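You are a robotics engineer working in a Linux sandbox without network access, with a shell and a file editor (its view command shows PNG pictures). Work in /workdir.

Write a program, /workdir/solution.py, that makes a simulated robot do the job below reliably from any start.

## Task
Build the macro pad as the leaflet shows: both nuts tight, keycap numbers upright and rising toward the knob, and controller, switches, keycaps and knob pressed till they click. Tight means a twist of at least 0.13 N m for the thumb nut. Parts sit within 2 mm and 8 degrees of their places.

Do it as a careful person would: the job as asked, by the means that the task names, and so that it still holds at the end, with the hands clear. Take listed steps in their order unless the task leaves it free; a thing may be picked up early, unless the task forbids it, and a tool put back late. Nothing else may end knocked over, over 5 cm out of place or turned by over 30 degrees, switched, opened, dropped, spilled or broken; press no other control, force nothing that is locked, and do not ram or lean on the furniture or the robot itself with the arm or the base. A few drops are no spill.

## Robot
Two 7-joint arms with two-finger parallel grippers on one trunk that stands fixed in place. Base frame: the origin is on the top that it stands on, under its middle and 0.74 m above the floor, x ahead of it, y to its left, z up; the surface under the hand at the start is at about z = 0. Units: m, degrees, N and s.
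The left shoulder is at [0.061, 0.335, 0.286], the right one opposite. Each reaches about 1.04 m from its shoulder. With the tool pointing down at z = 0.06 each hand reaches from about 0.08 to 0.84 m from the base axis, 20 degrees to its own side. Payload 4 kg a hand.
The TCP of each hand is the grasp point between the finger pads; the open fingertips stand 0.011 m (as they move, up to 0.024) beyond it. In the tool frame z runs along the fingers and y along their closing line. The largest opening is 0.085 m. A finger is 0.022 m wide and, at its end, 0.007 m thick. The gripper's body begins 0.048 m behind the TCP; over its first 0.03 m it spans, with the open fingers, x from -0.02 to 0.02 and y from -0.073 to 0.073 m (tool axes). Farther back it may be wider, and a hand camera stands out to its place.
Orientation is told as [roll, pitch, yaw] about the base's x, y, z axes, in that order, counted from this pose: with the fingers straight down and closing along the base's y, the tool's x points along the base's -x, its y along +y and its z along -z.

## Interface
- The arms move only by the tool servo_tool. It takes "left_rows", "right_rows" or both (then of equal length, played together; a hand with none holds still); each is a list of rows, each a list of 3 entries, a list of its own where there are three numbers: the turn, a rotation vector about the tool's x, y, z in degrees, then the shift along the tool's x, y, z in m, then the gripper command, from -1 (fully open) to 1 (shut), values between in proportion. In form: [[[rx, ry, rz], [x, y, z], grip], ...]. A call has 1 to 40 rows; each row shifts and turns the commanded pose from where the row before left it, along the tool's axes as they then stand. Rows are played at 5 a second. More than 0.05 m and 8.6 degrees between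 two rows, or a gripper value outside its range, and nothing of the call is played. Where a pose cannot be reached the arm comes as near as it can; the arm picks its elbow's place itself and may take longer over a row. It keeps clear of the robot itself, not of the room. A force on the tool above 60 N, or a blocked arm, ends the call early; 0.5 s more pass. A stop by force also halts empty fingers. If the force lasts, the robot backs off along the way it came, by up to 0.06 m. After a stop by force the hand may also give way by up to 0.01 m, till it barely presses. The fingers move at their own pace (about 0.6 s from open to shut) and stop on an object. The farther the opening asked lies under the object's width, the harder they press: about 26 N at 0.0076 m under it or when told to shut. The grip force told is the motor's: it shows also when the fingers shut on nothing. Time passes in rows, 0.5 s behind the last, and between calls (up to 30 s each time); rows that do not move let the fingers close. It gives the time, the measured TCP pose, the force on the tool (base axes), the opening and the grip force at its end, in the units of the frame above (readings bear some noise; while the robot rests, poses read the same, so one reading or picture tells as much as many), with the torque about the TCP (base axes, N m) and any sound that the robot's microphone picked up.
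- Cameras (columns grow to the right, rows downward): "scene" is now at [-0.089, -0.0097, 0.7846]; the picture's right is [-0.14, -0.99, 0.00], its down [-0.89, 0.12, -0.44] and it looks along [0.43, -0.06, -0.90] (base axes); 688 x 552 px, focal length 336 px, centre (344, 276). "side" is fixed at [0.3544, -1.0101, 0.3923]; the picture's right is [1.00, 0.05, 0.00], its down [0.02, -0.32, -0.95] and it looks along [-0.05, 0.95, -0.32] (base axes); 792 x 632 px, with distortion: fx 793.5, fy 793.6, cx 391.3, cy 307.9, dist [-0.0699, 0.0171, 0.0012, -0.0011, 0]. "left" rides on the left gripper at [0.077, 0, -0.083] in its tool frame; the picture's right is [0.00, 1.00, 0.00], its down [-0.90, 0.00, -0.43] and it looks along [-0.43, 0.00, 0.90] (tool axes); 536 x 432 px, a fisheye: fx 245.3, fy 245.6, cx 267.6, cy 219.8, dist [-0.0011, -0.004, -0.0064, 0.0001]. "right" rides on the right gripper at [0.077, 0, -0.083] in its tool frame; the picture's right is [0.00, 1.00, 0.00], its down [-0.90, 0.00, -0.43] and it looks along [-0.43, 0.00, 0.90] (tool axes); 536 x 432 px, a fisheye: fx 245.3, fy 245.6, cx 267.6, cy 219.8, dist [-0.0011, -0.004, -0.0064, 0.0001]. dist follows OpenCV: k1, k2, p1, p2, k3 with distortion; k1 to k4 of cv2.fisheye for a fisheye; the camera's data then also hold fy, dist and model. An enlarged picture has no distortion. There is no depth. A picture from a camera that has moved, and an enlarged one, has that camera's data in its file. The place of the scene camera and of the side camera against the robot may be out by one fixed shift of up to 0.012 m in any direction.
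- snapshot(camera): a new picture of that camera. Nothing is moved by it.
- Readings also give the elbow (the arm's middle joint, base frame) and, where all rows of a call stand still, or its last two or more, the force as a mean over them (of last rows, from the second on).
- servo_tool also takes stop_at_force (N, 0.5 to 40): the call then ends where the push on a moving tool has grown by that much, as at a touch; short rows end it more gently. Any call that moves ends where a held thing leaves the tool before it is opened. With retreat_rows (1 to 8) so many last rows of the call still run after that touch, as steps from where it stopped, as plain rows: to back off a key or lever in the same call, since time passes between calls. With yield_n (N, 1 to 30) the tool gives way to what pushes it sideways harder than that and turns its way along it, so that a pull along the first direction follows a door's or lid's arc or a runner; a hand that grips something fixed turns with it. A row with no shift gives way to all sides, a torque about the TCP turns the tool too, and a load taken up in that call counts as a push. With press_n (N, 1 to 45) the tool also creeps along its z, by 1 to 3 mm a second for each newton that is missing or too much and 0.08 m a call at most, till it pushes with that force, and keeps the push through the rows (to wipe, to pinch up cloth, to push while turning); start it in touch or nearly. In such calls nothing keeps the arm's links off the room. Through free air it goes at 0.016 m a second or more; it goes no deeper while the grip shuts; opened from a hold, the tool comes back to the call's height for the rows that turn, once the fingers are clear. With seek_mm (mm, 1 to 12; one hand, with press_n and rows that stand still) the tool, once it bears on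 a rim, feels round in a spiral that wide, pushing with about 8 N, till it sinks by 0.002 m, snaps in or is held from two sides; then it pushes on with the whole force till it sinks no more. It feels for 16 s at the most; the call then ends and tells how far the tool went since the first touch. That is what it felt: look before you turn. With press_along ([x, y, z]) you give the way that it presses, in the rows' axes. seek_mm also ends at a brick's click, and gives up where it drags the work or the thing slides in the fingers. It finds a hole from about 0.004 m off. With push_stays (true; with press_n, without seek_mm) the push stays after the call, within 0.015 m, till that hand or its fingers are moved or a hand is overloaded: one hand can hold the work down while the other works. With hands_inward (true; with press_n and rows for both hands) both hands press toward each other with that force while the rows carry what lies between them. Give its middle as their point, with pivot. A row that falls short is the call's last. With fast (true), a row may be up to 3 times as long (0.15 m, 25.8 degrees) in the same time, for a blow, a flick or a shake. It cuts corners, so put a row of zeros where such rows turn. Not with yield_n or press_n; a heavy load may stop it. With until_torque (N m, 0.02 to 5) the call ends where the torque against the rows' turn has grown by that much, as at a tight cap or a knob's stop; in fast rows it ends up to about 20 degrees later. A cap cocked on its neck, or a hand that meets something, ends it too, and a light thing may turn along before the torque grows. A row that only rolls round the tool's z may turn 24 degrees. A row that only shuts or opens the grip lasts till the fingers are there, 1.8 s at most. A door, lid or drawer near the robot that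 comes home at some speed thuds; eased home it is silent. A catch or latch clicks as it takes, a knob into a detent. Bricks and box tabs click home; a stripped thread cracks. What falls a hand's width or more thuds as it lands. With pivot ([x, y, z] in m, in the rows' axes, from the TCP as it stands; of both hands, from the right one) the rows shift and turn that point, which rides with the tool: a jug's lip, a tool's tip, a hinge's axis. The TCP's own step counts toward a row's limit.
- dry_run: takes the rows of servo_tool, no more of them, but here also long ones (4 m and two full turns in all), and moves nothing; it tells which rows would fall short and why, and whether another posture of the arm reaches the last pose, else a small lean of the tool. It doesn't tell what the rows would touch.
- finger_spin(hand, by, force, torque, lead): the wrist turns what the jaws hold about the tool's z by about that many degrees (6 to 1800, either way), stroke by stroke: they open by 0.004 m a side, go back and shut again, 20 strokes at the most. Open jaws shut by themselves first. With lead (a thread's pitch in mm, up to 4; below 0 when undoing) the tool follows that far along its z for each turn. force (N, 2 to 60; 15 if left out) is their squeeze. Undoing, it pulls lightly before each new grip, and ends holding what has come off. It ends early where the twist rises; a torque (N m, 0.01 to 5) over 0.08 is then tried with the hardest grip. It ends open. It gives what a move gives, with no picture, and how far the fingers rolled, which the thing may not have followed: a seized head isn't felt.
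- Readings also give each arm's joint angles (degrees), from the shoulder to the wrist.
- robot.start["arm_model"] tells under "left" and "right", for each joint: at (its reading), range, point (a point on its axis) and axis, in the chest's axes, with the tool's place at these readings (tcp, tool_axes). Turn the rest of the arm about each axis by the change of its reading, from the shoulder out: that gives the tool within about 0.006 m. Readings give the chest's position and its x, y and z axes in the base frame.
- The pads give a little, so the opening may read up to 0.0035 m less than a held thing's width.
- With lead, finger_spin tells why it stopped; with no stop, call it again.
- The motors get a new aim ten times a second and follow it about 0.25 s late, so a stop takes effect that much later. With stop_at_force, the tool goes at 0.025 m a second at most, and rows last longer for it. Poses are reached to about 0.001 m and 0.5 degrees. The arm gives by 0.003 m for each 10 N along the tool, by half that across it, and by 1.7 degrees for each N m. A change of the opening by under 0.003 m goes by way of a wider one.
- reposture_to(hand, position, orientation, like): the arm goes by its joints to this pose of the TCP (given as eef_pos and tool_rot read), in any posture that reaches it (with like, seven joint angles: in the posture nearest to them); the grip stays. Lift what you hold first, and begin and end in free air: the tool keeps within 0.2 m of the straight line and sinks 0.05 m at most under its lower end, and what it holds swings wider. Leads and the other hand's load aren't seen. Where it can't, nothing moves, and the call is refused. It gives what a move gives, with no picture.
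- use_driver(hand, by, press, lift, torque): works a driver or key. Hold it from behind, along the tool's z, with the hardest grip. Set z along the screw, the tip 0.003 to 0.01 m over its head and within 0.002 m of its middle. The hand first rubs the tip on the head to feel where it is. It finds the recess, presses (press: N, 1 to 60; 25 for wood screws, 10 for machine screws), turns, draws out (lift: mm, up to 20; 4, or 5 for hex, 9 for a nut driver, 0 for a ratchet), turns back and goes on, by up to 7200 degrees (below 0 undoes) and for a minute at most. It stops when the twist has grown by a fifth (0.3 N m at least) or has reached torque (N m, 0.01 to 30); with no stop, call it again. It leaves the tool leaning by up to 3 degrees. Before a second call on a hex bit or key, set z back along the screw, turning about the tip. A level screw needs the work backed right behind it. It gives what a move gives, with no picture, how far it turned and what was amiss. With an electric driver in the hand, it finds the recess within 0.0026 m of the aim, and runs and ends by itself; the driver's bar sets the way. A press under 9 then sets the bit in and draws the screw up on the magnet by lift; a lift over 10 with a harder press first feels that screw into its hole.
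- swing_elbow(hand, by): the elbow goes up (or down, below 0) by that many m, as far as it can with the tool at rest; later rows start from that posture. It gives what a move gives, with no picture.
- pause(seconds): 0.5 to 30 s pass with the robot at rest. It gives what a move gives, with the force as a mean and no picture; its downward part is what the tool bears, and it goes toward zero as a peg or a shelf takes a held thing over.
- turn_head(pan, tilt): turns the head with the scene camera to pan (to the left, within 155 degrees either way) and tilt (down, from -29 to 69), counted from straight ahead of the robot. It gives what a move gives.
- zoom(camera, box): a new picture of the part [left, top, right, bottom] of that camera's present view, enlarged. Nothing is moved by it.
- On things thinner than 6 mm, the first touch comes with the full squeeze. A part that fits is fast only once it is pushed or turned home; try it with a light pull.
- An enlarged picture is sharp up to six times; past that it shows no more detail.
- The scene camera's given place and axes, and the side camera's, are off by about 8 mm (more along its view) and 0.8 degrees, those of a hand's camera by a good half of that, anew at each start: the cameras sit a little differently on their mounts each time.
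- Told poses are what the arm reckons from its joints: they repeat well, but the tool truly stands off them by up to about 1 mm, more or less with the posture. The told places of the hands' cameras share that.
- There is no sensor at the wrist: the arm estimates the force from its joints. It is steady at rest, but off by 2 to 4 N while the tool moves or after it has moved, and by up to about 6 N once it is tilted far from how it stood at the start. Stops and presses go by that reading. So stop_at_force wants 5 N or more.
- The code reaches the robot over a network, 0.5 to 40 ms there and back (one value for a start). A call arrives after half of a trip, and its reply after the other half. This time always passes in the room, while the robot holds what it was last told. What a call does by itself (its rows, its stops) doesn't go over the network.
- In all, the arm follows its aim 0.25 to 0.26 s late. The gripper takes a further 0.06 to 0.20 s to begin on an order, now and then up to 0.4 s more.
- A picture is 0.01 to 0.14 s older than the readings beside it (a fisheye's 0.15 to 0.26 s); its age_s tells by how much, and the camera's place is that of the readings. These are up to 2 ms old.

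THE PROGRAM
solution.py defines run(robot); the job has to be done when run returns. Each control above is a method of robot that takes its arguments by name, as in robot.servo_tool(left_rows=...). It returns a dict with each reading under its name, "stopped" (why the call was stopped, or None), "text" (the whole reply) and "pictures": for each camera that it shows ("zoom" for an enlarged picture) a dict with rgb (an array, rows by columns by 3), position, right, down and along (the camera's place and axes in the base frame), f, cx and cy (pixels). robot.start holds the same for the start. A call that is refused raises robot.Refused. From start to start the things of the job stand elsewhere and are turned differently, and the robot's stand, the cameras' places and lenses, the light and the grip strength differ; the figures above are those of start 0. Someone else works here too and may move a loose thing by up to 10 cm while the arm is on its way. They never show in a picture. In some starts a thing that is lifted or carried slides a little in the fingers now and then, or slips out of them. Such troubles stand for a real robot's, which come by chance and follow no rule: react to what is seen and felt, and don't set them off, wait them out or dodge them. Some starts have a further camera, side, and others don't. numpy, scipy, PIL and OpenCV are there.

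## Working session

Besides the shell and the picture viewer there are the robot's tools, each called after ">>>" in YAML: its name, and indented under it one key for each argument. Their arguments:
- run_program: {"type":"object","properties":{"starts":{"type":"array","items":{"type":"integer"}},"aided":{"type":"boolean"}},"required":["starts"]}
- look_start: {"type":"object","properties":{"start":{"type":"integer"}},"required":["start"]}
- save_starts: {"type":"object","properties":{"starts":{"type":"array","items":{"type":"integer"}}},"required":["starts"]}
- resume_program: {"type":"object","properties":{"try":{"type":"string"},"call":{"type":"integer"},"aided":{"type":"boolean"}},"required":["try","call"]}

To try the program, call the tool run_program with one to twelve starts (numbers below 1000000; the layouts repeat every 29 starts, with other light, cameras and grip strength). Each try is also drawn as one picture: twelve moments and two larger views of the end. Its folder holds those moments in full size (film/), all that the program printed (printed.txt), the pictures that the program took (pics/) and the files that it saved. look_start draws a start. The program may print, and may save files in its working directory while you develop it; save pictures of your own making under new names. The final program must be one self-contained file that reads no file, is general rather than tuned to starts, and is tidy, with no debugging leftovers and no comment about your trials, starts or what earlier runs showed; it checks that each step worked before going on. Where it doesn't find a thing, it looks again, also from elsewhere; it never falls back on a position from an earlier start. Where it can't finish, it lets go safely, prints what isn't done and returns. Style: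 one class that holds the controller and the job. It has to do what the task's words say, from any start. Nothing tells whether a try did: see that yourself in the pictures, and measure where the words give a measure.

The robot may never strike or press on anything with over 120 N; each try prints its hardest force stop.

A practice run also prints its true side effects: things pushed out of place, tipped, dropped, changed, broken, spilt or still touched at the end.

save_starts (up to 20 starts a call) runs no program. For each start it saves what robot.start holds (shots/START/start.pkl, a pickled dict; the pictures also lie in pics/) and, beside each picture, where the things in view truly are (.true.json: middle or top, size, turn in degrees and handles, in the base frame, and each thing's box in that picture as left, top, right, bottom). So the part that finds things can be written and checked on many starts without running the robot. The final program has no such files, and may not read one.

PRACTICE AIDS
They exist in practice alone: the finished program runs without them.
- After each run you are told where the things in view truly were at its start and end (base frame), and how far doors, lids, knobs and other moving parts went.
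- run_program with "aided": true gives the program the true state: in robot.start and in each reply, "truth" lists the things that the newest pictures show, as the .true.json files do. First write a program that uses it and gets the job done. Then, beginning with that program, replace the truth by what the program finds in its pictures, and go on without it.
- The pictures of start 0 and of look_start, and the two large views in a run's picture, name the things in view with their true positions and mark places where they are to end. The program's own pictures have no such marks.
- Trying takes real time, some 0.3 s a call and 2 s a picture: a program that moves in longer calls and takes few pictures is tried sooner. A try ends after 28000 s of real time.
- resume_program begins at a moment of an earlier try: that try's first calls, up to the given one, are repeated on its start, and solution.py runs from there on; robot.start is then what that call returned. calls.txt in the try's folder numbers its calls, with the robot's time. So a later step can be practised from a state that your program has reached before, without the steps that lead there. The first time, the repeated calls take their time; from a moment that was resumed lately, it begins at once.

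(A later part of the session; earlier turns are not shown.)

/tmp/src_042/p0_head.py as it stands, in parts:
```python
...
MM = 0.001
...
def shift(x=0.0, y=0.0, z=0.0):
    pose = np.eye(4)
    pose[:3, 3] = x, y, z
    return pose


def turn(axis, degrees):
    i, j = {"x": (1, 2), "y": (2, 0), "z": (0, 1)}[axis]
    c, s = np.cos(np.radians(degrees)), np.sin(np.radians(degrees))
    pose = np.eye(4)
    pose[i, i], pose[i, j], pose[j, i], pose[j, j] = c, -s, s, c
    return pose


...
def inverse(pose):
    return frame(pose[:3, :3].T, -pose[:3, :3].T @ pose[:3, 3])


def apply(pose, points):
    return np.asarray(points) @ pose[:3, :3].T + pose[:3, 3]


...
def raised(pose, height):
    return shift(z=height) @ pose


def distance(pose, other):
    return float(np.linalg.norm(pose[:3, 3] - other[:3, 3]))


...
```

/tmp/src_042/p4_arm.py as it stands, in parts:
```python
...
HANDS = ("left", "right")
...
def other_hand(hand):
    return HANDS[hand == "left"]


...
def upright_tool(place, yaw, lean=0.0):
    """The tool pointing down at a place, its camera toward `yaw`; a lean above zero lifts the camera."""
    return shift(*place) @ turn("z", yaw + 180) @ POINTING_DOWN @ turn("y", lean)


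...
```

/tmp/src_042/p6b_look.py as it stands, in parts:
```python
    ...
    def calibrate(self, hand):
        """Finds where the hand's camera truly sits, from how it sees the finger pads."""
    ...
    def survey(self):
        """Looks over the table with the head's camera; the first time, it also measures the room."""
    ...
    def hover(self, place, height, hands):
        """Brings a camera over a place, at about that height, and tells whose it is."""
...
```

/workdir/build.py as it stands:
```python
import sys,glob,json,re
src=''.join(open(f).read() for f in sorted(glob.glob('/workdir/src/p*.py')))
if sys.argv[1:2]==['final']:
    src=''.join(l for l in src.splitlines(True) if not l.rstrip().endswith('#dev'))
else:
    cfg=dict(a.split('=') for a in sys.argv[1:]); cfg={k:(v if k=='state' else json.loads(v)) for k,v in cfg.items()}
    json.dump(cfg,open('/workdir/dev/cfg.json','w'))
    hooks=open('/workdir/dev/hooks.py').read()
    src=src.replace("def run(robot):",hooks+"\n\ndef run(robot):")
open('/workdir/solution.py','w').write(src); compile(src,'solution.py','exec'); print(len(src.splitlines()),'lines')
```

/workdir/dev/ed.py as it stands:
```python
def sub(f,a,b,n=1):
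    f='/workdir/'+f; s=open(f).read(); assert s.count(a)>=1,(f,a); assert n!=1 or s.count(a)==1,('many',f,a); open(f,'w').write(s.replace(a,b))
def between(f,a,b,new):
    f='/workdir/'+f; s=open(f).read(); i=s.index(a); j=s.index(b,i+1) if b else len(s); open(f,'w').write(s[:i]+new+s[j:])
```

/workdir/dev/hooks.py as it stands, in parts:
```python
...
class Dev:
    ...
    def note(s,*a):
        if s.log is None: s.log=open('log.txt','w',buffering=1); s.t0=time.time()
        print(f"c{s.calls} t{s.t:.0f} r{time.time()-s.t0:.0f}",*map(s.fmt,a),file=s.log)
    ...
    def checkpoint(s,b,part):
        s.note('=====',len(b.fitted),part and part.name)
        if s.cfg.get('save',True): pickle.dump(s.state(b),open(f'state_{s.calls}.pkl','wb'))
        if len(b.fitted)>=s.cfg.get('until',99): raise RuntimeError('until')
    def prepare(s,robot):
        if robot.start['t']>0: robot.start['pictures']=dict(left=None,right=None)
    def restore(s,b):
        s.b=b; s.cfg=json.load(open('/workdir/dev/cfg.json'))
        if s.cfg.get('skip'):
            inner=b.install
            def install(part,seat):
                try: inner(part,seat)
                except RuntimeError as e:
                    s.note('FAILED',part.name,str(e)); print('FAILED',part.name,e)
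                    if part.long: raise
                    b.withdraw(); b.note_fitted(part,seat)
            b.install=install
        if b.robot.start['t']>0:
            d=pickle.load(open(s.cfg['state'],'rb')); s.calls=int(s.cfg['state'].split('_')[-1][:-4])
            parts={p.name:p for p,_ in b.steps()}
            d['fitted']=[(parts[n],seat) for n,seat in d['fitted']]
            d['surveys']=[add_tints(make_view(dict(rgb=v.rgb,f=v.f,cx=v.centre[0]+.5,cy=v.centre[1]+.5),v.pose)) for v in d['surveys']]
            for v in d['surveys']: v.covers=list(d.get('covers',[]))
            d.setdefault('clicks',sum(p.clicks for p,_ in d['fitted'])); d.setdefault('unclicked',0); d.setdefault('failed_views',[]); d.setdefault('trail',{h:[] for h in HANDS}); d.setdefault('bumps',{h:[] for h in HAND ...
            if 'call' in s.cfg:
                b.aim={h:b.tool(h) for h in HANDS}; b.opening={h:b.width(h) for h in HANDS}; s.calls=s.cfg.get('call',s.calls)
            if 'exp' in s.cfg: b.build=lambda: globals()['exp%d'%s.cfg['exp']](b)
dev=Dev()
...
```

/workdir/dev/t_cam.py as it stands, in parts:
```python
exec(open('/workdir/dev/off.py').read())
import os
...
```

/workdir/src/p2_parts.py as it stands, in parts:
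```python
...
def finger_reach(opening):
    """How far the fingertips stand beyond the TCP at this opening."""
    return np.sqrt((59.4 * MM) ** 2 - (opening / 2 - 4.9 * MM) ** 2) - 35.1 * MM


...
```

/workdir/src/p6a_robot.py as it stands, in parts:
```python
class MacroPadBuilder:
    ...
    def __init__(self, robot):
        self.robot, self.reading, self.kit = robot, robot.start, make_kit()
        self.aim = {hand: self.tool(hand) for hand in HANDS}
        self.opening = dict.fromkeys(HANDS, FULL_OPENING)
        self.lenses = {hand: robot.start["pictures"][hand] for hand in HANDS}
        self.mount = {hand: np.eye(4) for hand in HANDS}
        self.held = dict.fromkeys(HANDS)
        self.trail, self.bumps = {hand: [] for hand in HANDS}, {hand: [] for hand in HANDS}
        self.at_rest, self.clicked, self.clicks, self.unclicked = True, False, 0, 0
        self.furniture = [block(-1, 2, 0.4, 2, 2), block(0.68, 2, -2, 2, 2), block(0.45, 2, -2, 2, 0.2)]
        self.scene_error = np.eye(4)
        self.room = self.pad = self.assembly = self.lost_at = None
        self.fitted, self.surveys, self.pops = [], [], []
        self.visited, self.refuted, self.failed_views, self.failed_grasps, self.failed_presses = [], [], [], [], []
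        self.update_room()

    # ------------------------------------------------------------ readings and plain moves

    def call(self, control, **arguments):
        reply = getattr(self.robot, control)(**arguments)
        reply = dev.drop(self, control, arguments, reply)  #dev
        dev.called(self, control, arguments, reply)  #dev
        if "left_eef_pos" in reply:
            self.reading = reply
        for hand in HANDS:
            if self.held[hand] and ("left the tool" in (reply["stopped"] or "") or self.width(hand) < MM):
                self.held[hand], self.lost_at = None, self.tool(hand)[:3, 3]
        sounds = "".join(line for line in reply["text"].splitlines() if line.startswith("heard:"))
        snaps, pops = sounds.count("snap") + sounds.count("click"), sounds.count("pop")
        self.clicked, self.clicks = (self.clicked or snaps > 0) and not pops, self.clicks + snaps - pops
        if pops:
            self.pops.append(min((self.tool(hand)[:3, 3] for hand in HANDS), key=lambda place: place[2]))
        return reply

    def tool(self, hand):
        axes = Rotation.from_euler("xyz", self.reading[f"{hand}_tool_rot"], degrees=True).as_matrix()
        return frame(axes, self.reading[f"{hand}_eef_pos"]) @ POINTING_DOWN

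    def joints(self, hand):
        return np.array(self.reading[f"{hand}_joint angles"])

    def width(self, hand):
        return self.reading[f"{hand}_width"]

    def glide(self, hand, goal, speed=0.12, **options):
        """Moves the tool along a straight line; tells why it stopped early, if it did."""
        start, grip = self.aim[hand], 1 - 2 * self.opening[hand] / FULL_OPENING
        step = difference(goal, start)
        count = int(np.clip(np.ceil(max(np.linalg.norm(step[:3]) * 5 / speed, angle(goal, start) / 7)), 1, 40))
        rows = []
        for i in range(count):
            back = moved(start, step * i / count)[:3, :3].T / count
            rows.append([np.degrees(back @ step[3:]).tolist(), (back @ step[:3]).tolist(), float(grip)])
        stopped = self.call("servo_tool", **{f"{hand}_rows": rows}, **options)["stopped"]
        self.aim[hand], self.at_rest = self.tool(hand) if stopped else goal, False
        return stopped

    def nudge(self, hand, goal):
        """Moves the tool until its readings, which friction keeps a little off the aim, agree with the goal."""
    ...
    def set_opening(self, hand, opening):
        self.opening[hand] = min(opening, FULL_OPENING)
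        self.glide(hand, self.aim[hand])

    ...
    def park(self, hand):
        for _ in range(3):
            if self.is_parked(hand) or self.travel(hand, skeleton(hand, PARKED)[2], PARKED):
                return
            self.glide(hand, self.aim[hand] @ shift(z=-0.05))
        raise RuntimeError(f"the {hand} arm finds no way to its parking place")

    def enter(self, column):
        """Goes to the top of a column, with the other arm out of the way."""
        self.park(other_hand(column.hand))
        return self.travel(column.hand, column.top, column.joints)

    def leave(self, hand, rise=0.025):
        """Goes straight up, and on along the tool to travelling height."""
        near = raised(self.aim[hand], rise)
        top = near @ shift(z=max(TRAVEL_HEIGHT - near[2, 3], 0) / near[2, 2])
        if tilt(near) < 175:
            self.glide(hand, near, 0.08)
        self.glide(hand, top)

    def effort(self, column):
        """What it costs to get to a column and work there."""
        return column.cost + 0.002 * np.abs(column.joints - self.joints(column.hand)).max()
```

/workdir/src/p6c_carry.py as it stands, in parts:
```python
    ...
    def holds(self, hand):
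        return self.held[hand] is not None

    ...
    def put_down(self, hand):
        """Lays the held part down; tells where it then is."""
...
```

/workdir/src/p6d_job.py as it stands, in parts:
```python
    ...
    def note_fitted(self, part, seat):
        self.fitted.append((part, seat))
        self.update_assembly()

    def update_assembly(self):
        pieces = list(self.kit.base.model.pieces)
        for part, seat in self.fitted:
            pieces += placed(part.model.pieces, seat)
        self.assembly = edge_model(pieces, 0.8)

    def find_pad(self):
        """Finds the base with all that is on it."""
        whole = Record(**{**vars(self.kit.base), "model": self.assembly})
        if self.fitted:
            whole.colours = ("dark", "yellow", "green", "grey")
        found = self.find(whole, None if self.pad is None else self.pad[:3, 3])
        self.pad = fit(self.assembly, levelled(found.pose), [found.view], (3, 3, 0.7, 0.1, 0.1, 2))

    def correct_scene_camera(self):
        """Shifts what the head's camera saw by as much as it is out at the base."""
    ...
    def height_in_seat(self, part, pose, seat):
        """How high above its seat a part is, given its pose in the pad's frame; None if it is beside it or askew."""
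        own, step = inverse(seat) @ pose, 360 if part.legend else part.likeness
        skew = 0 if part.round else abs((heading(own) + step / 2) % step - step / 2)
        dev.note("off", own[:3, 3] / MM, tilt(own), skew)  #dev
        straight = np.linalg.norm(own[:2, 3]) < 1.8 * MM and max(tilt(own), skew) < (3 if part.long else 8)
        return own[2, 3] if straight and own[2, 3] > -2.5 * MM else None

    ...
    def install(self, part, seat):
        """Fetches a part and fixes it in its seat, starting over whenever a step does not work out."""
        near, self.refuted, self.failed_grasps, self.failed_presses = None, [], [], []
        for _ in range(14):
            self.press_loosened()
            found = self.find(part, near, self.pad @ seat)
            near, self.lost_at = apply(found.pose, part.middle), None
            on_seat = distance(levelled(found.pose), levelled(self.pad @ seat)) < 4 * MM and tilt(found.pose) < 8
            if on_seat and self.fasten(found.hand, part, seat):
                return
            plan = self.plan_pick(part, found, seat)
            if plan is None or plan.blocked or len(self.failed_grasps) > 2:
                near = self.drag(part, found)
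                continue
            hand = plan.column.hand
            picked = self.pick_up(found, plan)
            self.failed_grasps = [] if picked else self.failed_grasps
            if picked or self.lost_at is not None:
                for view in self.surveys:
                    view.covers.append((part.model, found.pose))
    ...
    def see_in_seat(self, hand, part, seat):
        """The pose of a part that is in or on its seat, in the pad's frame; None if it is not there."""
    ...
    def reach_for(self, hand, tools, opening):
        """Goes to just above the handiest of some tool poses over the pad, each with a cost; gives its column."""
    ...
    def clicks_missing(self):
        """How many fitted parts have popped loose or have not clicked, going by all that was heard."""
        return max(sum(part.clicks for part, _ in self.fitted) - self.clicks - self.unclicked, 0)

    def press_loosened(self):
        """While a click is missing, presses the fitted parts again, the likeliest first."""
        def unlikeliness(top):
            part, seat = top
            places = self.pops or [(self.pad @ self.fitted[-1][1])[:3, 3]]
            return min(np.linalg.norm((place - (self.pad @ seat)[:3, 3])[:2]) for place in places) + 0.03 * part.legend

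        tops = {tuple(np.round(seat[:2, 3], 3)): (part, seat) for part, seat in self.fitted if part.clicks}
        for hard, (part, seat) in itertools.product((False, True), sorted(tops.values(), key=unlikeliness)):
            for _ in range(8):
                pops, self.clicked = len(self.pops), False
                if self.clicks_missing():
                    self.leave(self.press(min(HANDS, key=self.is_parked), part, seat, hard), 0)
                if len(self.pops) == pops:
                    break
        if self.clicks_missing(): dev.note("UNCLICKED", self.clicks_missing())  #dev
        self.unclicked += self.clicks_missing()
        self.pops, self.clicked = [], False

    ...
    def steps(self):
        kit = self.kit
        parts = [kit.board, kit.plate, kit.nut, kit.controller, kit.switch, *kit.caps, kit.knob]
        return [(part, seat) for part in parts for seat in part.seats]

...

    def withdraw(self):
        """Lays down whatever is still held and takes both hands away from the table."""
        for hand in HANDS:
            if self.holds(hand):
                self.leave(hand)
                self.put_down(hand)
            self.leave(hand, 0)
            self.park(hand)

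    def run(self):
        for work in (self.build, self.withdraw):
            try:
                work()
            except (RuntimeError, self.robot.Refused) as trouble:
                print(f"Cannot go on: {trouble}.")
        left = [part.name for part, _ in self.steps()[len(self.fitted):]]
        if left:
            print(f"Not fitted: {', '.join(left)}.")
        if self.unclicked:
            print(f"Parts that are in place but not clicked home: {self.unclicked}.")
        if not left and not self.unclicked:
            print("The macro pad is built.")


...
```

```bash
cd /workdir && cat > /tmp/e2.py <<'EOF'
exec(open('/workdir/dev/ed.py').read())
R='src/p6a_robot.py'; C='src/p6c_carry.py'; J='src/p6d_job.py'; P='src/p2_parts.py'
sub(R,"self.fitted, self.surveys, self.pops = [], [], []","self.fitted, self.surveys, self.pops, self.whereabouts = [], [], [], {}")
sub(J,'''        """Fetches a part and fixes it in its seat, starting over whenever a step does not work out."""
        near, self.refuted, self.failed_grasps, self.failed_presses = None, [], [], []
        for _ in range(14):
            self.press_loosened()
''','''        """Fetches a part and fixes it in its seat, starting over whenever a step does not work out.

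        It breaks off where a part that was fitted before pops loose.
        """
        near, self.clicked = self.whereabouts.pop(part.name, None), False
        self.refuted, self.failed_grasps, self.failed_presses = [], [], []
        for _ in range(14):
            if self.clicks_missing():
                self.whereabouts[part.name] = near
                return
''')
between(J,"        if self.clicks_missing(): dev.note","    def withdraw(self):",'''        self.pops = []

    def strip_key(self):
        """Takes the last keycap off again, since a switch that is loose under its cap does not click home."""
        cap, seat = next(fitted for fitted in self.fitted[::-1] if fitted[0].legend)
        switch, socket, width = self.kit.switch, seat @ shift(z=-6.5 * MM), 17.5 * MM
        grips = [self.pad @ seat @ upright_tool((4.5 * MM, 0, 2.5 * MM + finger_reach(width)), by) for by in (0, 180)]
        column = self.reach_for(min(HANDS, key=self.is_parked), [(grip, 0) for grip in grips], width + 9 * MM)
        hand, grip, clicks = column.hand, inverse(self.pad) @ column.bottom, self.clicks
        if self.see_in_seat(hand, cap, seat) is not None:
            self.nudge(hand, raised(self.pad @ grip, 0.012))
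            self.glide(hand, self.pad @ grip, 0.012, stop_at_force=6)
            self.set_opening(hand, 0)
            self.held[hand] = Record(part=cap, pose=inverse(grip) @ seat, width=width)
        self.leave(hand)
        self.fitted = [(part, at) for part, at in self.fitted if distance(at, socket) > 0.008]
        self.update_assembly()
        dev.note("stripped", cap.name, clicks, self.clicks, self.holds(hand))  #dev
        if self.holds(hand) and self.clicks > clicks - 2:
            self.whereabouts[switch.name] = self.shed_switch(hand, inverse(socket) @ grip)
        self.whereabouts[cap.name] = self.put_down(hand) if self.holds(hand) else self.lost_at
        hand = self.hover(apply(self.pad, socket[:3, 3]), 0.17, [hand, other_hand(hand)]) or hand
        pose = self.see_in_seat(hand, switch, socket)
        if pose is not None and self.height_in_seat(switch, pose, socket) is not None:
            self.note_fitted(switch, socket)
            self.pops = []

    def shed_switch(self, hand, grip):
        """Hooks the rim of the switch in the held keycap under an end of the board and draws the cap off it.

        Given the tool's pose in the switch's frame; tells where the switch falls.
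        """
        def tool_at(end, x, z):
            return self.pad @ turn("z", end) @ shift(x * MM, 0, z * MM) @ grip

        load, clicks = self.held[hand], self.clicks
        columns = {end: self.column(hand, tool_at(end, 136, 16), load.width, 0.03, load) for end in (0, 180)}
        end = min(columns, key=lambda end: self.effort(columns[end]) if columns[end] else np.inf)
        if columns[end] is None or not self.enter(columns[end]):
            raise RuntimeError("a loose switch cannot be got out of its keycap")
        for x in (131.5, 130.5, 129.5):
            if self.clicks == clicks and self.holds(hand):
                self.glide(hand, tool_at(end, 136, 46), 0.08)
                self.glide(hand, tool_at(end, 136, 22), 0.05)
                self.glide(hand, tool_at(end, 136, 14), 0.01, stop_at_force=6)
                self.glide(hand, tool_at(end, x, 15.7), 0.01)
                self.glide(hand, tool_at(end, x, 24), 0.01)
                dev.note("shed", end, x, self.clicks - clicks)  #dev
        self.leave(hand)
        return tool_at(end, 150, 0)[:3, 3] * (1, 1, 0)

    # ------------------------------------------------------------ the job

    def remaining(self):
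        """The parts that are still to be fitted, each with its seat, in the leaflet's order."""
        kit = self.kit
        parts = [kit.board, kit.plate, kit.nut, kit.controller, kit.switch, *kit.caps, kit.knob]
        return [(part, seat) for part in parts for seat in part.seats
                if not any(other is part and distance(at, seat) < MM for other, at in self.fitted)]

    def build(self):
        if self.pad is None:
            for hand in HANDS:
                self.park(hand)
                self.calibrate(hand)
            self.survey()
            self.update_assembly()
            self.find_pad()
            self.correct_scene_camera()
        strips = 0
        for _ in range(60):
            if self.clicks_missing() and strips < 6 and any(part.legend for part, _ in self.fitted):
                self.strip_key()
                strips += 1
            elif self.clicks_missing():
                dev.note("UNCLICKED", self.clicks_missing())  #dev
                self.unclicked += self.clicks_missing()
            elif self.remaining():
                dev.checkpoint(self, self.remaining()[0][0])  #dev
                self.install(*self.remaining()[0])
                dev.mischief(self)  #dev
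            self.press_loosened()
        dev.checkpoint(self, None)  #dev

''')
sub(J,'''        left = [part.name for part, _ in self.steps()[len(self.fitted):]]
''','''        left, loose = [part.name for part, _ in self.remaining()], self.unclicked + self.clicks_missing()
''')
sub(J,'''        if self.unclicked:
            print(f"Parts that are in place but not clicked home: {self.unclicked}.")
        if not left and not self.unclicked:''','''        if loose:
            print(f"Parts that are in place but not clicked home: {loose}.")
        if not left and not loose:''')
sub(J,"self.pops or [(self.pad @ self.fitted[-1][1])[:3, 3]]","self.pops or [apply(self.pad, self.fitted[-1][1][:3, 3])]")
H='dev/hooks.py'
sub(H,"parts={p.name:p for p,_ in b.steps()}","parts={p.name:p for p,_ in b.remaining()}")
sub(H,"    def prepare(s,robot):",'''    def mischief(s,b):
        n=len(b.fitted); done=s.__dict__.setdefault('mis',set())
        if s.__dict__.pop('hidden',0): b.clicks-=1; b.pops.append(s.where)
        for step,hide in s.cfg.get('popkey',[]):
            if step==n and step not in done and b.fitted[-1][0].legend:
                done.add(step); cap,seat=b.fitted[-1]
                grips=[b.pad@seat@upright_tool((4.5*MM,0,2.5*MM+finger_reach(0.0175)),by) for by in (0,180)]
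                c=b.reach_for(min(HANDS,key=b.is_parked),[(g,0) for g in grips],0.0265); hand=c.hand; g=inverse(b.pad)@c.bottom
                b.see_in_seat(hand,cap,seat); b.nudge(hand,b.pad@g); b.set_opening(hand,0); b.glide(hand,raised(b.aim[hand],1.2*MM)); b.set_opening(hand,0.024); b.leave(hand)
                s.note('MISCHIEF',n,b.clicks_missing())
                if hide and b.clicks_missing(): b.clicks+=1; s.hidden=1; s.where=b.pops.pop()
    def prepare(s,robot):''')
sub('dev/off.py',"vars(b).update(d)\n    parts={p.name:p for p,_ in b.steps()}","d.setdefault('clicks',0); d.setdefault('unclicked',0); vars(b).update(d); b.fitted=[]\n    parts={p.name:p for p,_ in b.remaining()}")
EOF
python3 /tmp/e2.py && python3 build.py && grep -n "load\.\(waist\|clear\)" src/*.py | cut -c1-150; grep -n "def find\b" -A62 src/p6b_look.py | cut -d- -f2-; grep -n "def hover" -A25 src/p6b_look.py | cut -d- -f2-
```

```text
2228 lines
src/p4_arm.py:173:    part, pivot = load.part, shift(*apply(load.pose, load.waist))
src/p4_arm.py:182:    if match(part.model, best, views) < max(0.55, 0.85 * load.clear):
src/p6c_carry.py:127:            load.pose, load.clear = inverse(tool) @ best, clear
src/p6c_carry.py:171:                load.pose[1, 3] -= apply(load.pose, load.waist)[1]
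164:    def find(self, part, near=None, seat=None):
        """Finds the part: near where it last was, where the pictures show its colour, then from place to place.

        A second round goes over the same ground from other sides, and heeds fainter patches of colour.
        """
        def try_at(place):
            hands = self.hands_for(place, place if seat is None else seat[:3, 3])
            found = self.inspect(part, place, hands, least - 0.06)
            self.visited += [] if found else [(part.name, place)]
            return found

        def try_sightings(most, view=None):
            views = [view] if view else self.surveys[:1] if part.long else self.surveys[1:]
            for _ in range(most):
                options = self.sightings(part, views, least - 0.07 * bool(view))
                found = options and try_at(options[0].place)
                if found or not options:
                    return found
            return None

        def try_from(place):
            hand = self.hover(place, 0.34, self.hands_for(place))
            if hand is None:
                return None
            view = self.look_round(hand, place, part)
            self.failed_views.append(view.pose)
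            return try_sightings(2, view)

        least, self.failed_views = 0.35, []
        fresh = len(self.visited) if near is None else None
        found = near is not None and try_at(np.r_[near[:2], 0.01]) or try_sightings(3)
        for least in (0.35, 0.22):
            if not found:
                self.survey()
                self.visited, fresh = [] if fresh is None else self.visited[fresh:], None
                found = try_sightings(4) or near is not None and try_at(np.r_[near[:2], 0.01])
            for x, y in SEARCH_PLACES:
                found = found or try_from(np.array([x, y, 0.01]))
        if not found:
            raise RuntimeError(f"the {part.name} is nowhere to be seen")
        return found
91:    def hover(self, place, height, hands):
        """Brings a camera over a place, at about that height, and tells whose it is."""
        options = []
        for hand, yaw, lean, off in itertools.product(hands, range(0, 360, 30), (0, 20, -20), (10, 35)):
            tool = upright_tool((0, 0, 0), yaw, lean)
            sight = apply(tool @ turn("y", -off), UP)
            tool = shift(*(place - sight * height - apply(tool, CAMERA[:3, 3]))) @ tool
            column = self.column(hand, tool, max(self.width(hand), 0.05), 0, self.held[hand])
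            if column is not None:
                cost = self.effort(column) + 0.01 * (abs(lean) + abs(off - lean - 10)) + 1.5 * hands.index(hand)
                cost += sum(distance(tool @ CAMERA, camera) < 0.06 for camera in self.failed_views)
                options.append((cost + 3 * self.unseen(tool, place), column))
        for _, column in sorted(options, key=lambda option: option[0])[:3]:
            if self.enter(column):
                if self.width(column.hand) < 0.045 and not self.holds(column.hand):
                    self.set_opening(column.hand, 0.05)
                return column.hand
            if any(distance(column.top, skeleton(column.hand, bump)[2]) < 0.2 for bump in self.bumps[column.hand]):
                break
        return None

    def hands_for(self, *places):
        """Both hands, first the one that reaches the places more easily."""
        def trouble(hand):
            spans = [np.linalg.norm((place - shoulder(hand))[:2]) for place in places]
            return sum(max(0.27 - span, 0) + 2 * max(span - 0.68, 0) + 0.02 * span for span in spans) \
```

```bash
cd /workdir && python3 - <<'EOF'
exec(open('/workdir/dev/ed.py').read())
J='src/p6d_job.py'
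sub(J,'''                dev.mischief(self)  #dev
''','''                dev.mischief(self)  #dev
            else:
                break
''')
sub(J,"hand, grip, clicks = column.hand, inverse(self.pad) @ column.bottom, self.clicks","hand, grip, clicks, self.lost_at = column.hand, inverse(self.pad) @ column.bottom, self.clicks, None")
EOF
grep "===== 11" runs/042_start156/log.txt runs/042_start181/log.txt runs/042_start157/log.txt; c=$(grep "===== 11" runs/042_start156/log.txt | cut -d' ' -f1 | tr -d c); python3 build.py state=/workdir/runs/042_start156/state_$c.pkl 'popkey=[[12,0],[13,0],[14,1],[16,0]]'; echo $c
```

```text
runs/042_start156/log.txt:c753 t1105 r1747 ===== 11 keycap F1
runs/042_start181/log.txt:c855 t1280 r1931 ===== 11 keycap F1
runs/042_start157/log.txt:c760 t1089 r1703 ===== 11 keycap F1
2230 lines
753
```

>>> resume_program:
  try: "042_start156"
  call: 753

```text
start 156: the program ran to its end; ended at 1843 s after 608 calls; force stops 0; side effects: none; picture: runs/051_start156/film.png
truly, at the start (base frame, m): macro pad base middle [0.29, -0.007, 0.017], turned -89.0 degrees; circuit board middle [0.418, 0.175, 0.023], turned -93.0 degrees; switch plate middle [0.422, -0.163, 0.014], turned -91.0 degrees; thumb nut middle [0.148, -0.049, 0.006], turned 69.0 degrees; thumb nut middle [0.356, -0.322, 0.006], turned 21.0 degrees; blue controller middle [0.194, 0.406, 0.006], turned -128.0 degrees; key switch middle [0.37, 0.017, 0.008], turned -81.0 degrees; key switch middle [0.579, 0.34, 0.008], turned -56.0 degrees; key switch middle [0.222, 0.027, 0.008], turned 74.0 degrees; key switch middle [0.361, 0.391, 0.008], turned -175.0 degrees; key switch middle [0.064, 0.064, 0.008], turned 3.0 degrees; key switch middle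 [0.122, 0.226, 0.008], turned -170.0 degrees; red keycap middle [0.208, -0.216, 0.006], turned -53.0 degrees; orange keycap middle [0.263, -0.325, 0.006], turned 135.0 degrees; yellow keycap middle [0.222, -0.29, 0.006], turned -66.0 degrees; green keycap middle [0.535, -0.371, 0.006], turned 49.0 degrees
truly, at the end (base frame, m): macro pad base middle [0.29, -0.007, 0.017], turned -90.0 degrees; circuit board middle [0.289, -0.007, 0.029], turned -90.0 degrees; switch plate middle [0.289, -0.007, 0.022], turned -90.0 degrees; thumb nut middle [0.294, 0.069, 0.03], turned -28.0 degrees; thumb nut middle [0.295, -0.083, 0.03], turned 38.0 degrees; blue controller middle [0.289, 0.105, 0.026], turned -89.0 degrees; key switch middle [0.295, -0.016, 0.026], turned -90.0 degrees; key switch middle [0.292, 0.003, 0.026], turned -91.0 degrees; key switch middle [0.287, -0.054, 0.026], turned 90.0 degrees; key switch middle [0.283, 0.041, 0.026], turned 91.0 degrees; key switch middle [0.292, -0.035, 0.026], turned 91.0 degrees; key switch middle [0.287, 0.022, 0.026], turned -90.0 degrees; red keycap middle [0.283, 0.041, 0.037], turned -90.0 degrees; orange keycap middle [0.287, 0.022, 0.037], turned -89.0 degrees; yellow keycap middle [0.292, 0.003, 0.037], turned -89.0 degrees; green keycap middle [0.295, -0.016, 0.037], turned -90.0 degrees
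The macro pad is built.
```

```bash
cd /workdir && grep -E "=====|TEXT|MISCHIEF|stripped|shed|berth|UNCL|press |set in|grasp |STOP" runs/051_start156/log.txt | cut -c1-130 | sed 's/servo_tool//; s/ t[0-9]* r[0-9]*//' | head -150
```

```text
c753 ===== 11 keycap F1
c757 grasp left seat (37 0) 0 0.688 0.002 0.168 0.045 [75 46 0 78 -0 56 -111]
c775 berth 100
c779 set in None [0.05 0.29 2.46] (0.800 1.000 0.600)
c786 TEXT  (heard: snap)
c786 press 24 -0.407 (-2.600 3.500 17.100) 0.000 180.000
c802 MISCHIEF 12 0
c802 ===== 12 keycap F2
c807 grasp left seat (-45 0) 4 0.571 0.615 0.880 0.046 [73 64 0 39 -0 77 -28]
c828 berth 3.816
c835 set in None [-0.07 0.20 2.98] (0.300 1.000 0.200)
c847 TEXT  (heard: snap)
c847 press 24 -0.517 (-1.400 3.400 17.700) 0.000 180.000
c861 TEXT  (heard: pop)
c862 MISCHIEF 13 1
c867 press 24 -0.737 (-2.300 3.000 17.600) 0.000 165.000
c877 press 24 -1.460 (-1.300 1.500 12.500) 0.000 180.000
c883 press 24 -0.875 (-2.200 2.000 13.000) 0.000 180.000
c894 press 24 -1.177 (-0.700 2.800 12.300) 0.000 180.000
c902 press 24 -0.457 (-1.700 3.100 15.800) 0.000 180.000
c910 press 24 -1.193 (-1.200 3.400 12.900) 0.000 180.000
c916 press 24 -0.351 (-2.700 2.600 19.600) 0.000 180.000
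c922 press 24 -0.937 (-1.500 2.600 13.800) 0.000 165.000
c923 press 32 -1.237 (-0.700 2.500 17.100) 0.000 165.000
c924 TEXT  (heard: pop)
c936 TEXT  (heard: snap)
c936 press 24 -1.137 (-1.500 2.300 17.300) 0.000 165.000
c946 press 24 -0.860 (-0.200 3.800 12.900) 0.000 180.000
c947 press 32 -0.960 (-0.900 5.000 17.800) 0.000 180.000
c956 press 24 -0.475 (-0.500 3.500 13.400) 0.000 180.000
c957 press 32 -0.575 (-1.900 4.100 20.100) 0.000 180.000
c965 press 24 -0.977 (-0.100 3.400 12.100) 0.000 180.000
c966 press 32 -1.177 (-1.700 4.500 16.800) 0.000 180.000
c975 press 24 -0.557 (-0.500 1.800 14.800) 0.000 180.000
c976 press 32 -0.657 (-1.600 3.400 21.900) 0.000 180.000
c985 press 24 -1.093 (-1.200 2.800 12.400) 0.000 180.000
c986 press 32 -1.293 (-2.100 4.500 17.300) 0.000 180.000
c994 press 24 -0.351 (-1.800 3.600 20.100) 0.000 180.000
c995 press 32 -0.451 (-2.500 4.300 25.100) 0.000 180.000
c1008 stripped keycap F2 8 8 True
c1014 TEXT  (heard: pop)
c1014 shed 0 131.500 -1
c1024 ===== 11 switch
c1028 grasp left seat (-83 30) 0 0.667 0.499 2.255 0.004 [88 43 46 116 86 -41 -73]
c1049 berth 3.257
c1053 set in None [-0.01 -0.02 1.71] (0.300 2.300 0.800)
c1062 TEXT  (heard: snap)
c1062 press 24 -2.204 (-1.200 3.400 14.700) 0.000 165.000
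c1067 ===== 12 keycap F2
c1071 grasp left seat (0 0) 4 0.571 0.754 0.936 0.032 [49 38 0 95 -0 47 -49]
c1089 berth 3.308
c1096 set in None [0.14 0.38 2.28] (-0.500 0.200 0.500)
c1105 TEXT  (heard: snap)
c1105 press 24 -0.369 (-4.200 2.500 15.700) 0.000 180.000
c1109 ===== 13 keycap F3
c1113 grasp left seat (-66 0) 4 0.571 0.470 0.608 0.046 [75 57 0 54 -0 69 -9]
c1131 berth 2.950
c1135 set in None [0.06 0.06 2.21] (-0.700 -0.100 0.200)
c1144 TEXT  (heard: snap)
c1144 press 24 -0.717 (-1.800 1.400 11.500) 0.000 180.000
c1153 press 24 -0.586 (-1.900 2.300 12.400) 0.000 180.000
c1162 press 24 -0.806 (-1.300 2.600 13.400) 0.000 180.000
c1177 MISCHIEF 14 0
c1177 ===== 14 keycap F4
c1182 grasp right seat (49 -1) 4 0.571 0.476 1.065 0.016 [-4 38 -0 97 1 46 53]
c1202 berth 4.619
c1209 set in None [-0.28 -0.35 1.87] (2.200 -0.100 0.000)
c1218 TEXT  (heard: snap)
c1218 press 24 -0.797 (-0.700 -3.000 15.000) 0.000 180.000
c1222 ===== 15 keycap F5
c1228 grasp left seat (-121 0) 4 0.571 0.473 0.792 0.017 [73 43 0 85 0 52 47]
c1248 berth 3.511
c1252 set in None [0.10 0.26 2.39] (0.200 0.600 -0.300)
c1261 TEXT  (heard: snap)
c1261 press 24 -0.879 (-2.100 2.700 13.700) 0.000 180.000
c1276 MISCHIEF 16 0
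c1276 ===== 16 keycap F6
c1281 grasp left seat (-66 -1) 4 0.571 0.481 0.686 0.032 [81 43 0 85 -0 53 -15]
c1299 berth 3.046
c1303 set in None [0.02 -0.28 1.54] (-0.500 0.400 -0.600)
c1312 TEXT  (heard: snap)
c1312 press 24 -1.111 (-1.700 2.300 11.700) 0.000 180.000
c1316 ===== 17 knob
c1321 grasp right seat (101 10) 0 0.586 0.685 1.271 0.048 [-28 20 -0 136 -15 31 142]
c1340 berth 28.157
c1344 set in None [-0.15 -0.25 2.81] (1.800 0.100 0.400)
c1351 TEXT  (heard: snap)
c1351 press 24 -1.325 (-2.200 -0.600 16.300) 0.000 180.000
c1355 ===== 18 None
```

```bash
cd /workdir && sed -i 's/b.glide(hand,raised(b.aim\[hand\],1.2\*MM)); b.set_opening(hand,0.024)/b.glide(hand,raised(b.aim[hand],2.6*MM),0.004); b.set_opening(hand,0.024)/' dev/hooks.py && python3 build.py state=/workdir/runs/042_start156/state_753.pkl 'popkey=[[14,1]]' until=15 save=false
```

```text
2230 lines
```

>>> resume_program:
  try: "042_start156"
  call: 753

```text
start 156: the program ran to its end; ended at 1360 s after 206 calls; force stops 0; side effects: none; picture: runs/052_start156/film.png
truly, at the start (base frame, m): macro pad base middle [0.29, -0.007, 0.017], turned -89.0 degrees; circuit board middle [0.418, 0.175, 0.023], turned -93.0 degrees; switch plate middle [0.422, -0.163, 0.014], turned -91.0 degrees; thumb nut middle [0.148, -0.049, 0.006], turned 69.0 degrees; thumb nut middle [0.356, -0.322, 0.006], turned 21.0 degrees; blue controller middle [0.194, 0.406, 0.006], turned -128.0 degrees; key switch middle [0.37, 0.017, 0.008], turned -81.0 degrees; key switch middle [0.579, 0.34, 0.008], turned -56.0 degrees; key switch middle [0.222, 0.027, 0.008], turned 74.0 degrees; key switch middle [0.361, 0.391, 0.008], turned -175.0 degrees; key switch middle [0.064, 0.064,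 0.008], turned 3.0 degrees; key switch middle [0.122, 0.226, 0.008], turned -170.0 degrees; red keycap middle [0.208, -0.216, 0.006], turned -53.0 degrees; orange keycap middle [0.263, -0.325, 0.006], turned 135.0 degrees; yellow keycap middle [0.222, -0.29, 0.006], turned -66.0 degrees; green keycap middle [0.535, -0.371, 0.006], turned 49.0 degrees
truly, at the end (base frame, m): macro pad base middle [0.29, -0.007, 0.017], turned -90.0 degrees; circuit board middle [0.289, -0.007, 0.029], turned -90.0 degrees; switch plate middle [0.29, -0.007, 0.022], turned -90.0 degrees; thumb nut middle [0.295, 0.069, 0.03], turned -28.0 degrees; thumb nut middle [0.295, -0.083, 0.03], turned 38.0 degrees; blue controller middle [0.289, 0.105, 0.026], turned -89.0 degrees; key switch middle [0.296, -0.016, 0.026], turned -90.0 degrees; key switch middle [0.293, 0.003, 0.026], turned -90.0 degrees; key switch middle [0.288, -0.054, 0.026], turned 90.0 degrees; key switch middle [0.283, 0.041, 0.026], turned 91.0 degrees; key switch middle [0.293, -0.035, 0.026], turned 91.0 degrees; key switch middle [0.287, 0.022, 0.026], turned 90.0 degrees; red keycap middle [0.283, 0.041, 0.037], turned -90.0 degrees; orange keycap middle [0.287, 0.022, 0.037], turned -90.0 degrees; yellow keycap middle [0.293, 0.003, 0.037], turned -90.0 degrees; green keycap middle [0.296, -0.016, 0.037], turned -89.0 degrees
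Cannot go on: until.
Not fitted: keycap F5, keycap F6, knob.
```

```bash
cd /workdir; grep -E "=====|TEXT|MISCHIEF|stripped|shed|berth|UNCL|set in|grasp |STOP" runs/052_start156/log.txt | cut -c1-130 | sed 's/servo_tool//; s/ t[0-9]* r[0-9]*//' | tail -60; grep -c "press " runs/052_start156/log.txt
```

```text
c753 ===== 11 keycap F1
c757 grasp left seat (37 0) 0 0.688 0.000 0.168 0.045 [75 46 0 78 0 56 -112]
c775 berth 100
c779 set in None [0.37 -0.04 2.12] (0.600 1.100 0.700)
c786 TEXT  (heard: snap)
c790 ===== 12 keycap F2
c794 grasp left seat (-45 0) 4 0.571 0.687 0.953 0.046 [73 64 0 39 -0 77 -28]
c812 berth 3.023
c816 set in None [-0.49 0.38 2.09] (-0.600 -0.500 0.200)
c825 TEXT  (heard: snap)
c829 ===== 13 keycap F3
c833 grasp left seat (-66 0) 4 0.571 0.469 0.606 0.046 [75 57 0 54 -0 69 -9]
c851 berth 2.941
c855 set in None [0.02 -0.22 1.93] (0.200 0.700 1.300)
c864 TEXT  (heard: snap)
c894 TEXT  (heard: pop)
c895 MISCHIEF 14 1
c895 ===== 14 keycap F4
c900 grasp right seat (49 -1) 4 0.571 0.475 1.078 0.016 [-4 38 -0 97 1 46 53]
c920 berth 3.795
c924 set in None [-0.26 0.19 1.78] (0.000 -0.300 1.000)
c933 TEXT  (heard: snap)
c953 TEXT  (heard: snap)
c955 ===== 15 keycap F5
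8
```

```bash
cd /workdir && awk '$1>="c864" && $1<="c960" && length($1)==4' runs/052_start156/log.txt | cut -c1-150 | sed 's/ t[0-9]* r[0-9]*//' | tail -42; sed -n '885,896p' runs/052_start156/calls.txt
```

```text
c868 868_seated 0.787 [0.2 -0.5 1.9] yaw 0.9 tilt 4.0
c868 off [0.24 -0.54 1.92] 3.958 0.866
c872 press 24 -0.821 (-1.700 1.700 13.000) 0.000 180.000
c876 876_pad 0.696 [-0.01 -0.08 -0.05] [289.6 -7.2 0.0] yaw -89.9 tilt 0.0
c876 876_seated 0.785 [0.3 -0.5 1.9] yaw 0.9 tilt 3.9
c876 off [0.26 -0.52 1.88] 3.908 0.872
c880 press 24 -0.869 (-2.800 1.900 13.800) 0.000 180.000
c884 884_pad 0.702 [-0.21 0.24 -0.12] [289.4 -6.9 -0.1] yaw -89.9 tilt 0.0
c884 884_seated 0.778 [0.2 -0.5 1.8] yaw 0.8 tilt 3.9
c884 off [0.25 -0.48 1.76] 3.869 0.831
c890 890_pad 0.596 [0.24 0.21 0.33] [289.6 -6.7 0.2] yaw -89.8 tilt 0.0
c890 890_seated 0.738 [0.2 0.0 0.4] yaw 0.5 tilt 0.4
c894 TEXT servo_tool (heard: pop)
c895 MISCHIEF 14 1
c895 ===== 14 keycap F4
c900 900_keycapF4 0.878 0.499 0.518 [535.1 -371.0 0.4] yaw 49.2 tilt 0.6
c900 rivals (-0.017 -0.017 -0.017 0.499 -0.016 -0.017)
c900 legend 0.469 [535.1 -371.0 0.4] yaw 49.2 tilt 0.6
c900 grasp right seat (49 -1) 4 0.571 0.475 1.078 0.016 [-4 38 -0 97 1 46 53]
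c900 via [-13 33 -1 92 3 49 93]
c905 905_close 0.850 [534.9 -370.8 0.8] yaw 49.3 tilt 0.1
c907 down None [0.40 0.13 -0.37] (0.600 -0.300 0.800)
c908 shut 0.017 20.800 (0.600 -0.200 1.300)
c912 912_held 0.900 [0.15 -0.51 0.13] [1.10 0.28 0.07] 0.017
c912 seating 0.383 0.002 0.040 [51 29 -0 115 -3 36 -139] 178.516
c912 via [-6 29 1 114 -1 30 19]
c916 916_held 0.779 [-0.46 0.07 1.41] [1.18 -0.43 0.76] 0.016
c920 920_held 0.814 [-0.35 -0.03 0.58] [0.10 0.02 -0.12] 0.016
c920 920_pad 0.587 [0.21 0.58 -0.01] [289.8 -6.1 0.2] yaw -89.9 tilt 0.0
c920 berth 3.795
c924 set in None [-0.26 0.19 1.78] (0.000 -0.300 1.000)
c926 926_held 0.834 [-0.19 -0.18 0.14] [0.01 0.11 -0.06] 0.016
c926 off [-0.46 0.46 1.73] 0.111 0.073
c933 TEXT servo_tool (heard: snap)
c933 press 24 -0.571 (-1.000 -1.600 17.000) 0.000 180.000
c937 937_pad 0.639 [-0.28 -0.27 -0.21] [289.6 -6.4 0.0] yaw -89.8 tilt 0.1
c937 937_seated 0.801 [-0.0 0.3 0.9] yaw 0.2 tilt 0.5
c937 off [-0.02 0.28 0.95] 0.482 0.177
c943 press 24 -0.594 (-1.200 -2.900 17.200) 0.000 165.000
c953 TEXT servo_tool (heard: snap)
c953 press 24 -0.364 (-0.700 -4.100 16.400) 0.000 180.000
c955 ===== 15 keycap F5
885 1254.7 s servo_tool
886 1256.0 s servo_tool
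887 1259.7 s reposture_to
888 1260.6 s servo_tool
889 1261.7 s pause
890 1261.7 s zoom
891 1263.0 s servo_tool
892 1264.0 s servo_tool
893 1265.3 s servo_tool
894 1266.2 s servo_tool
895 1267.2 s servo_tool
896 1271.5 s reposture_to
```

```bash
cd /workdir && python3 build.py state=/workdir/runs/042_start156/state_753.pkl 'popkey=[[12,1],[13,1]]' until=14 save=false
```

```text
2230 lines
```

>>> resume_program:
  try: "042_start156"
  call: 753

```text
start 156: the program ran to its end; ended at 2257 s after 869 calls; force stops 0; side effects: none; picture: runs/053_start156/film.png
truly, at the start (base frame, m): macro pad base middle [0.29, -0.007, 0.017], turned -89.0 degrees; circuit board middle [0.418, 0.175, 0.023], turned -93.0 degrees; switch plate middle [0.422, -0.163, 0.014], turned -91.0 degrees; thumb nut middle [0.148, -0.049, 0.006], turned 69.0 degrees; thumb nut middle [0.356, -0.322, 0.006], turned 21.0 degrees; blue controller middle [0.194, 0.406, 0.006], turned -128.0 degrees; key switch middle [0.37, 0.017, 0.008], turned -81.0 degrees; key switch middle [0.579, 0.34, 0.008], turned -56.0 degrees; key switch middle [0.222, 0.027, 0.008], turned 74.0 degrees; key switch middle [0.361, 0.391, 0.008], turned -175.0 degrees; key switch middle [0.064, 0.064, 0.008], turned 3.0 degrees; key switch middle [0.122, 0.226, 0.008], turned -170.0 degrees; red keycap middle [0.208, -0.216, 0.006], turned -53.0 degrees; orange keycap middle [0.263, -0.325, 0.006], turned 135.0 degrees; yellow keycap middle [0.222, -0.29, 0.006], turned -66.0 degrees; green keycap middle [0.535, -0.371, 0.006], turned 49.0 degrees
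truly, at the end (base frame, m): macro pad base middle [0.29, -0.006, 0.017], turned -90.0 degrees; circuit board middle [0.289, -0.007, 0.029], turned -90.0 degrees; switch plate middle [0.289, -0.006, 0.022], turned -90.0 degrees; thumb nut middle [0.295, 0.07, 0.03], turned -29.0 degrees; thumb nut middle [0.295, -0.082, 0.03], turned 38.0 degrees; blue controller middle [0.29, 0.105, 0.026], turned -89.0 degrees; key switch middle [0.295, -0.016, 0.026], turned -91.0 degrees; key switch middle [0.292, 0.003, 0.026], turned -91.0 degrees; key switch middle [0.287, -0.054, 0.026], turned 90.0 degrees; key switch middle [0.283, 0.041, 0.026], turned -180.0 degrees; key switch middle [0.292, -0.035, 0.026], turned 91.0 degrees; key switch middle [0.287, 0.022, 0.026], turned 179.0 degrees; red keycap middle [0.283, 0.041, 0.037], turned -90.0 degrees; orange keycap middle [0.287, 0.022, 0.037], turned -90.0 degrees; yellow keycap middle [0.292, 0.003, 0.037], turned -90.0 degrees; green keycap middle [0.535, -0.371, 0.006], turned 49.0 degrees
Cannot go on: until.
Not fitted: keycap F4, keycap F5, keycap F6, knob.
```

```bash
cd /workdir; grep -E "=====|TEXT|MISCHIEF|stripped|shed|berth|UNCL|set in|grasp |STOP" runs/053_start156/log.txt | cut -c1-130 | sed 's/servo_tool//; s/ t[0-9]* r[0-9]*//' | tail -70; grep -c "press " runs/053_start156/log.txt
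```

```text
c753 ===== 11 keycap F1
c757 grasp left seat (37 0) 0 0.688 0.000 0.167 0.045 [75 46 0 78 -0 56 -112]
c778 berth 100
c782 set in None [0.19 0.11 2.33] (-0.900 -1.200 1.600)
c789 TEXT  (heard: snap)
c802 TEXT  (heard: pop)
c804 MISCHIEF 12 1
c804 ===== 12 keycap F2
c809 grasp left seat (-45 0) 4 0.571 0.539 0.868 0.046 [73 64 0 40 -0 77 -28]
c830 berth 2.856
c836 set in None [-0.45 0.18 1.77] (-0.700 0.700 1.700)
c845 TEXT  (heard: snap)
c861 TEXT  (heard: pop)
c863 MISCHIEF 13 2
c879 TEXT  (heard: pop)
c892 TEXT  (heard: snap)
c893 TEXT  (heard: pop)
c904 TEXT  (heard: snap)
c964 TEXT  (heard: pop)
c970 TEXT  (heard: snap)
c1031 stripped keycap F2 8 8 True
c1037 TEXT  (heard: pop)
c1037 shed 0 131.500 -1
c1047 ===== 11 switch
c1051 grasp left move (-90 0) 6 0.782 0.263 3.809 0.010 [65 43 0 85 0 52 26]
c1075 grasp left move (-93 -15) 4 0.584 1.363 5.018 0.009 [58 49 0 74 9 69 31]
c1100 grasp left seat (144 30) 0 0.667 1.299 2.405 0.036 [37 68 -32 43 19 102 157]
c1120 berth 2.116
c1124 set in None [0.35 0.13 3.84] (1.000 -1.100 -1.200)
c1135 TEXT  (heard: snap)
c1269 stripped keycap F1 7 7 True
c1275 TEXT  (heard: pop)
c1275 shed 0 131.500 -1
c1285 ===== 10 switch
c1289 grasp left move (-23 -15) 4 0.585 1.847 5.243 0.011 [61 53 0 67 -10 73 -34]
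c1315 grasp left move (32 -15) 4 0.584 2.530 5.914 0.029 [38 43 0 88 -17 56 -59]
c1328 grasp left move (31 0) 6 0.791 3.334 6.388 0.026 [48 39 0 94 -0 47 -79]
c1341 grasp left move (10 0) 4 0.873 2.964 7.513 0.041 [48 39 0 93 -0 48 -58]
c1363 grasp left move (-139 -15) 2 0.632 1.637 4.965 0.018 [57 41 0 92 19 51 69]
c1392 grasp left seat (90 32) 2 0.780 0.304 0.776 0.030 [57 63 0 49 16 95 -150]
c1411 berth 100
c1415 set in None [-0.03 0.06 1.73] (1.300 0.000 1.100)
c1422 TEXT  (heard: snap)
c1426 ===== 11 keycap F1
c1430 grasp left move (82 -15) 0 0.537 7.489 11.001 0.008 [43 35 0 105 -23 33 -106]
c1456 grasp left move (-90 -15) 2 0.674 1.610 4.657 0.031 [52 50 0 72 10 70 33]
c1482 grasp left seat (239 -1) 0 0.688 0.160 0.905 0.011 [51 39 0 94 1 48 69]
c1500 berth 100
c1507 set in None [-0.27 -0.07 1.93] (0.300 0.100 0.300)
c1514 TEXT  (heard: snap)
c1518 ===== 12 keycap F2
c1522 grasp left seat (13 0) 4 0.571 0.607 0.933 0.021 [48 37 0 98 -0 45 -61]
c1540 berth 2.631
c1547 set in None [-0.34 -0.09 1.99] (0.900 0.600 1.200)
c1559 TEXT  (heard: snap)
c1563 ===== 13 keycap F3
c1567 grasp left seat (-66 -2) 4 0.571 0.518 0.674 0.046 [75 59 0 50 -0 73 -9]
c1585 berth 3.710
c1589 set in None [0.20 0.31 2.03] (0.500 -0.300 1.100)
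c1598 TEXT  (heard: snap)
c1618 ===== 14 keycap F4
54
```

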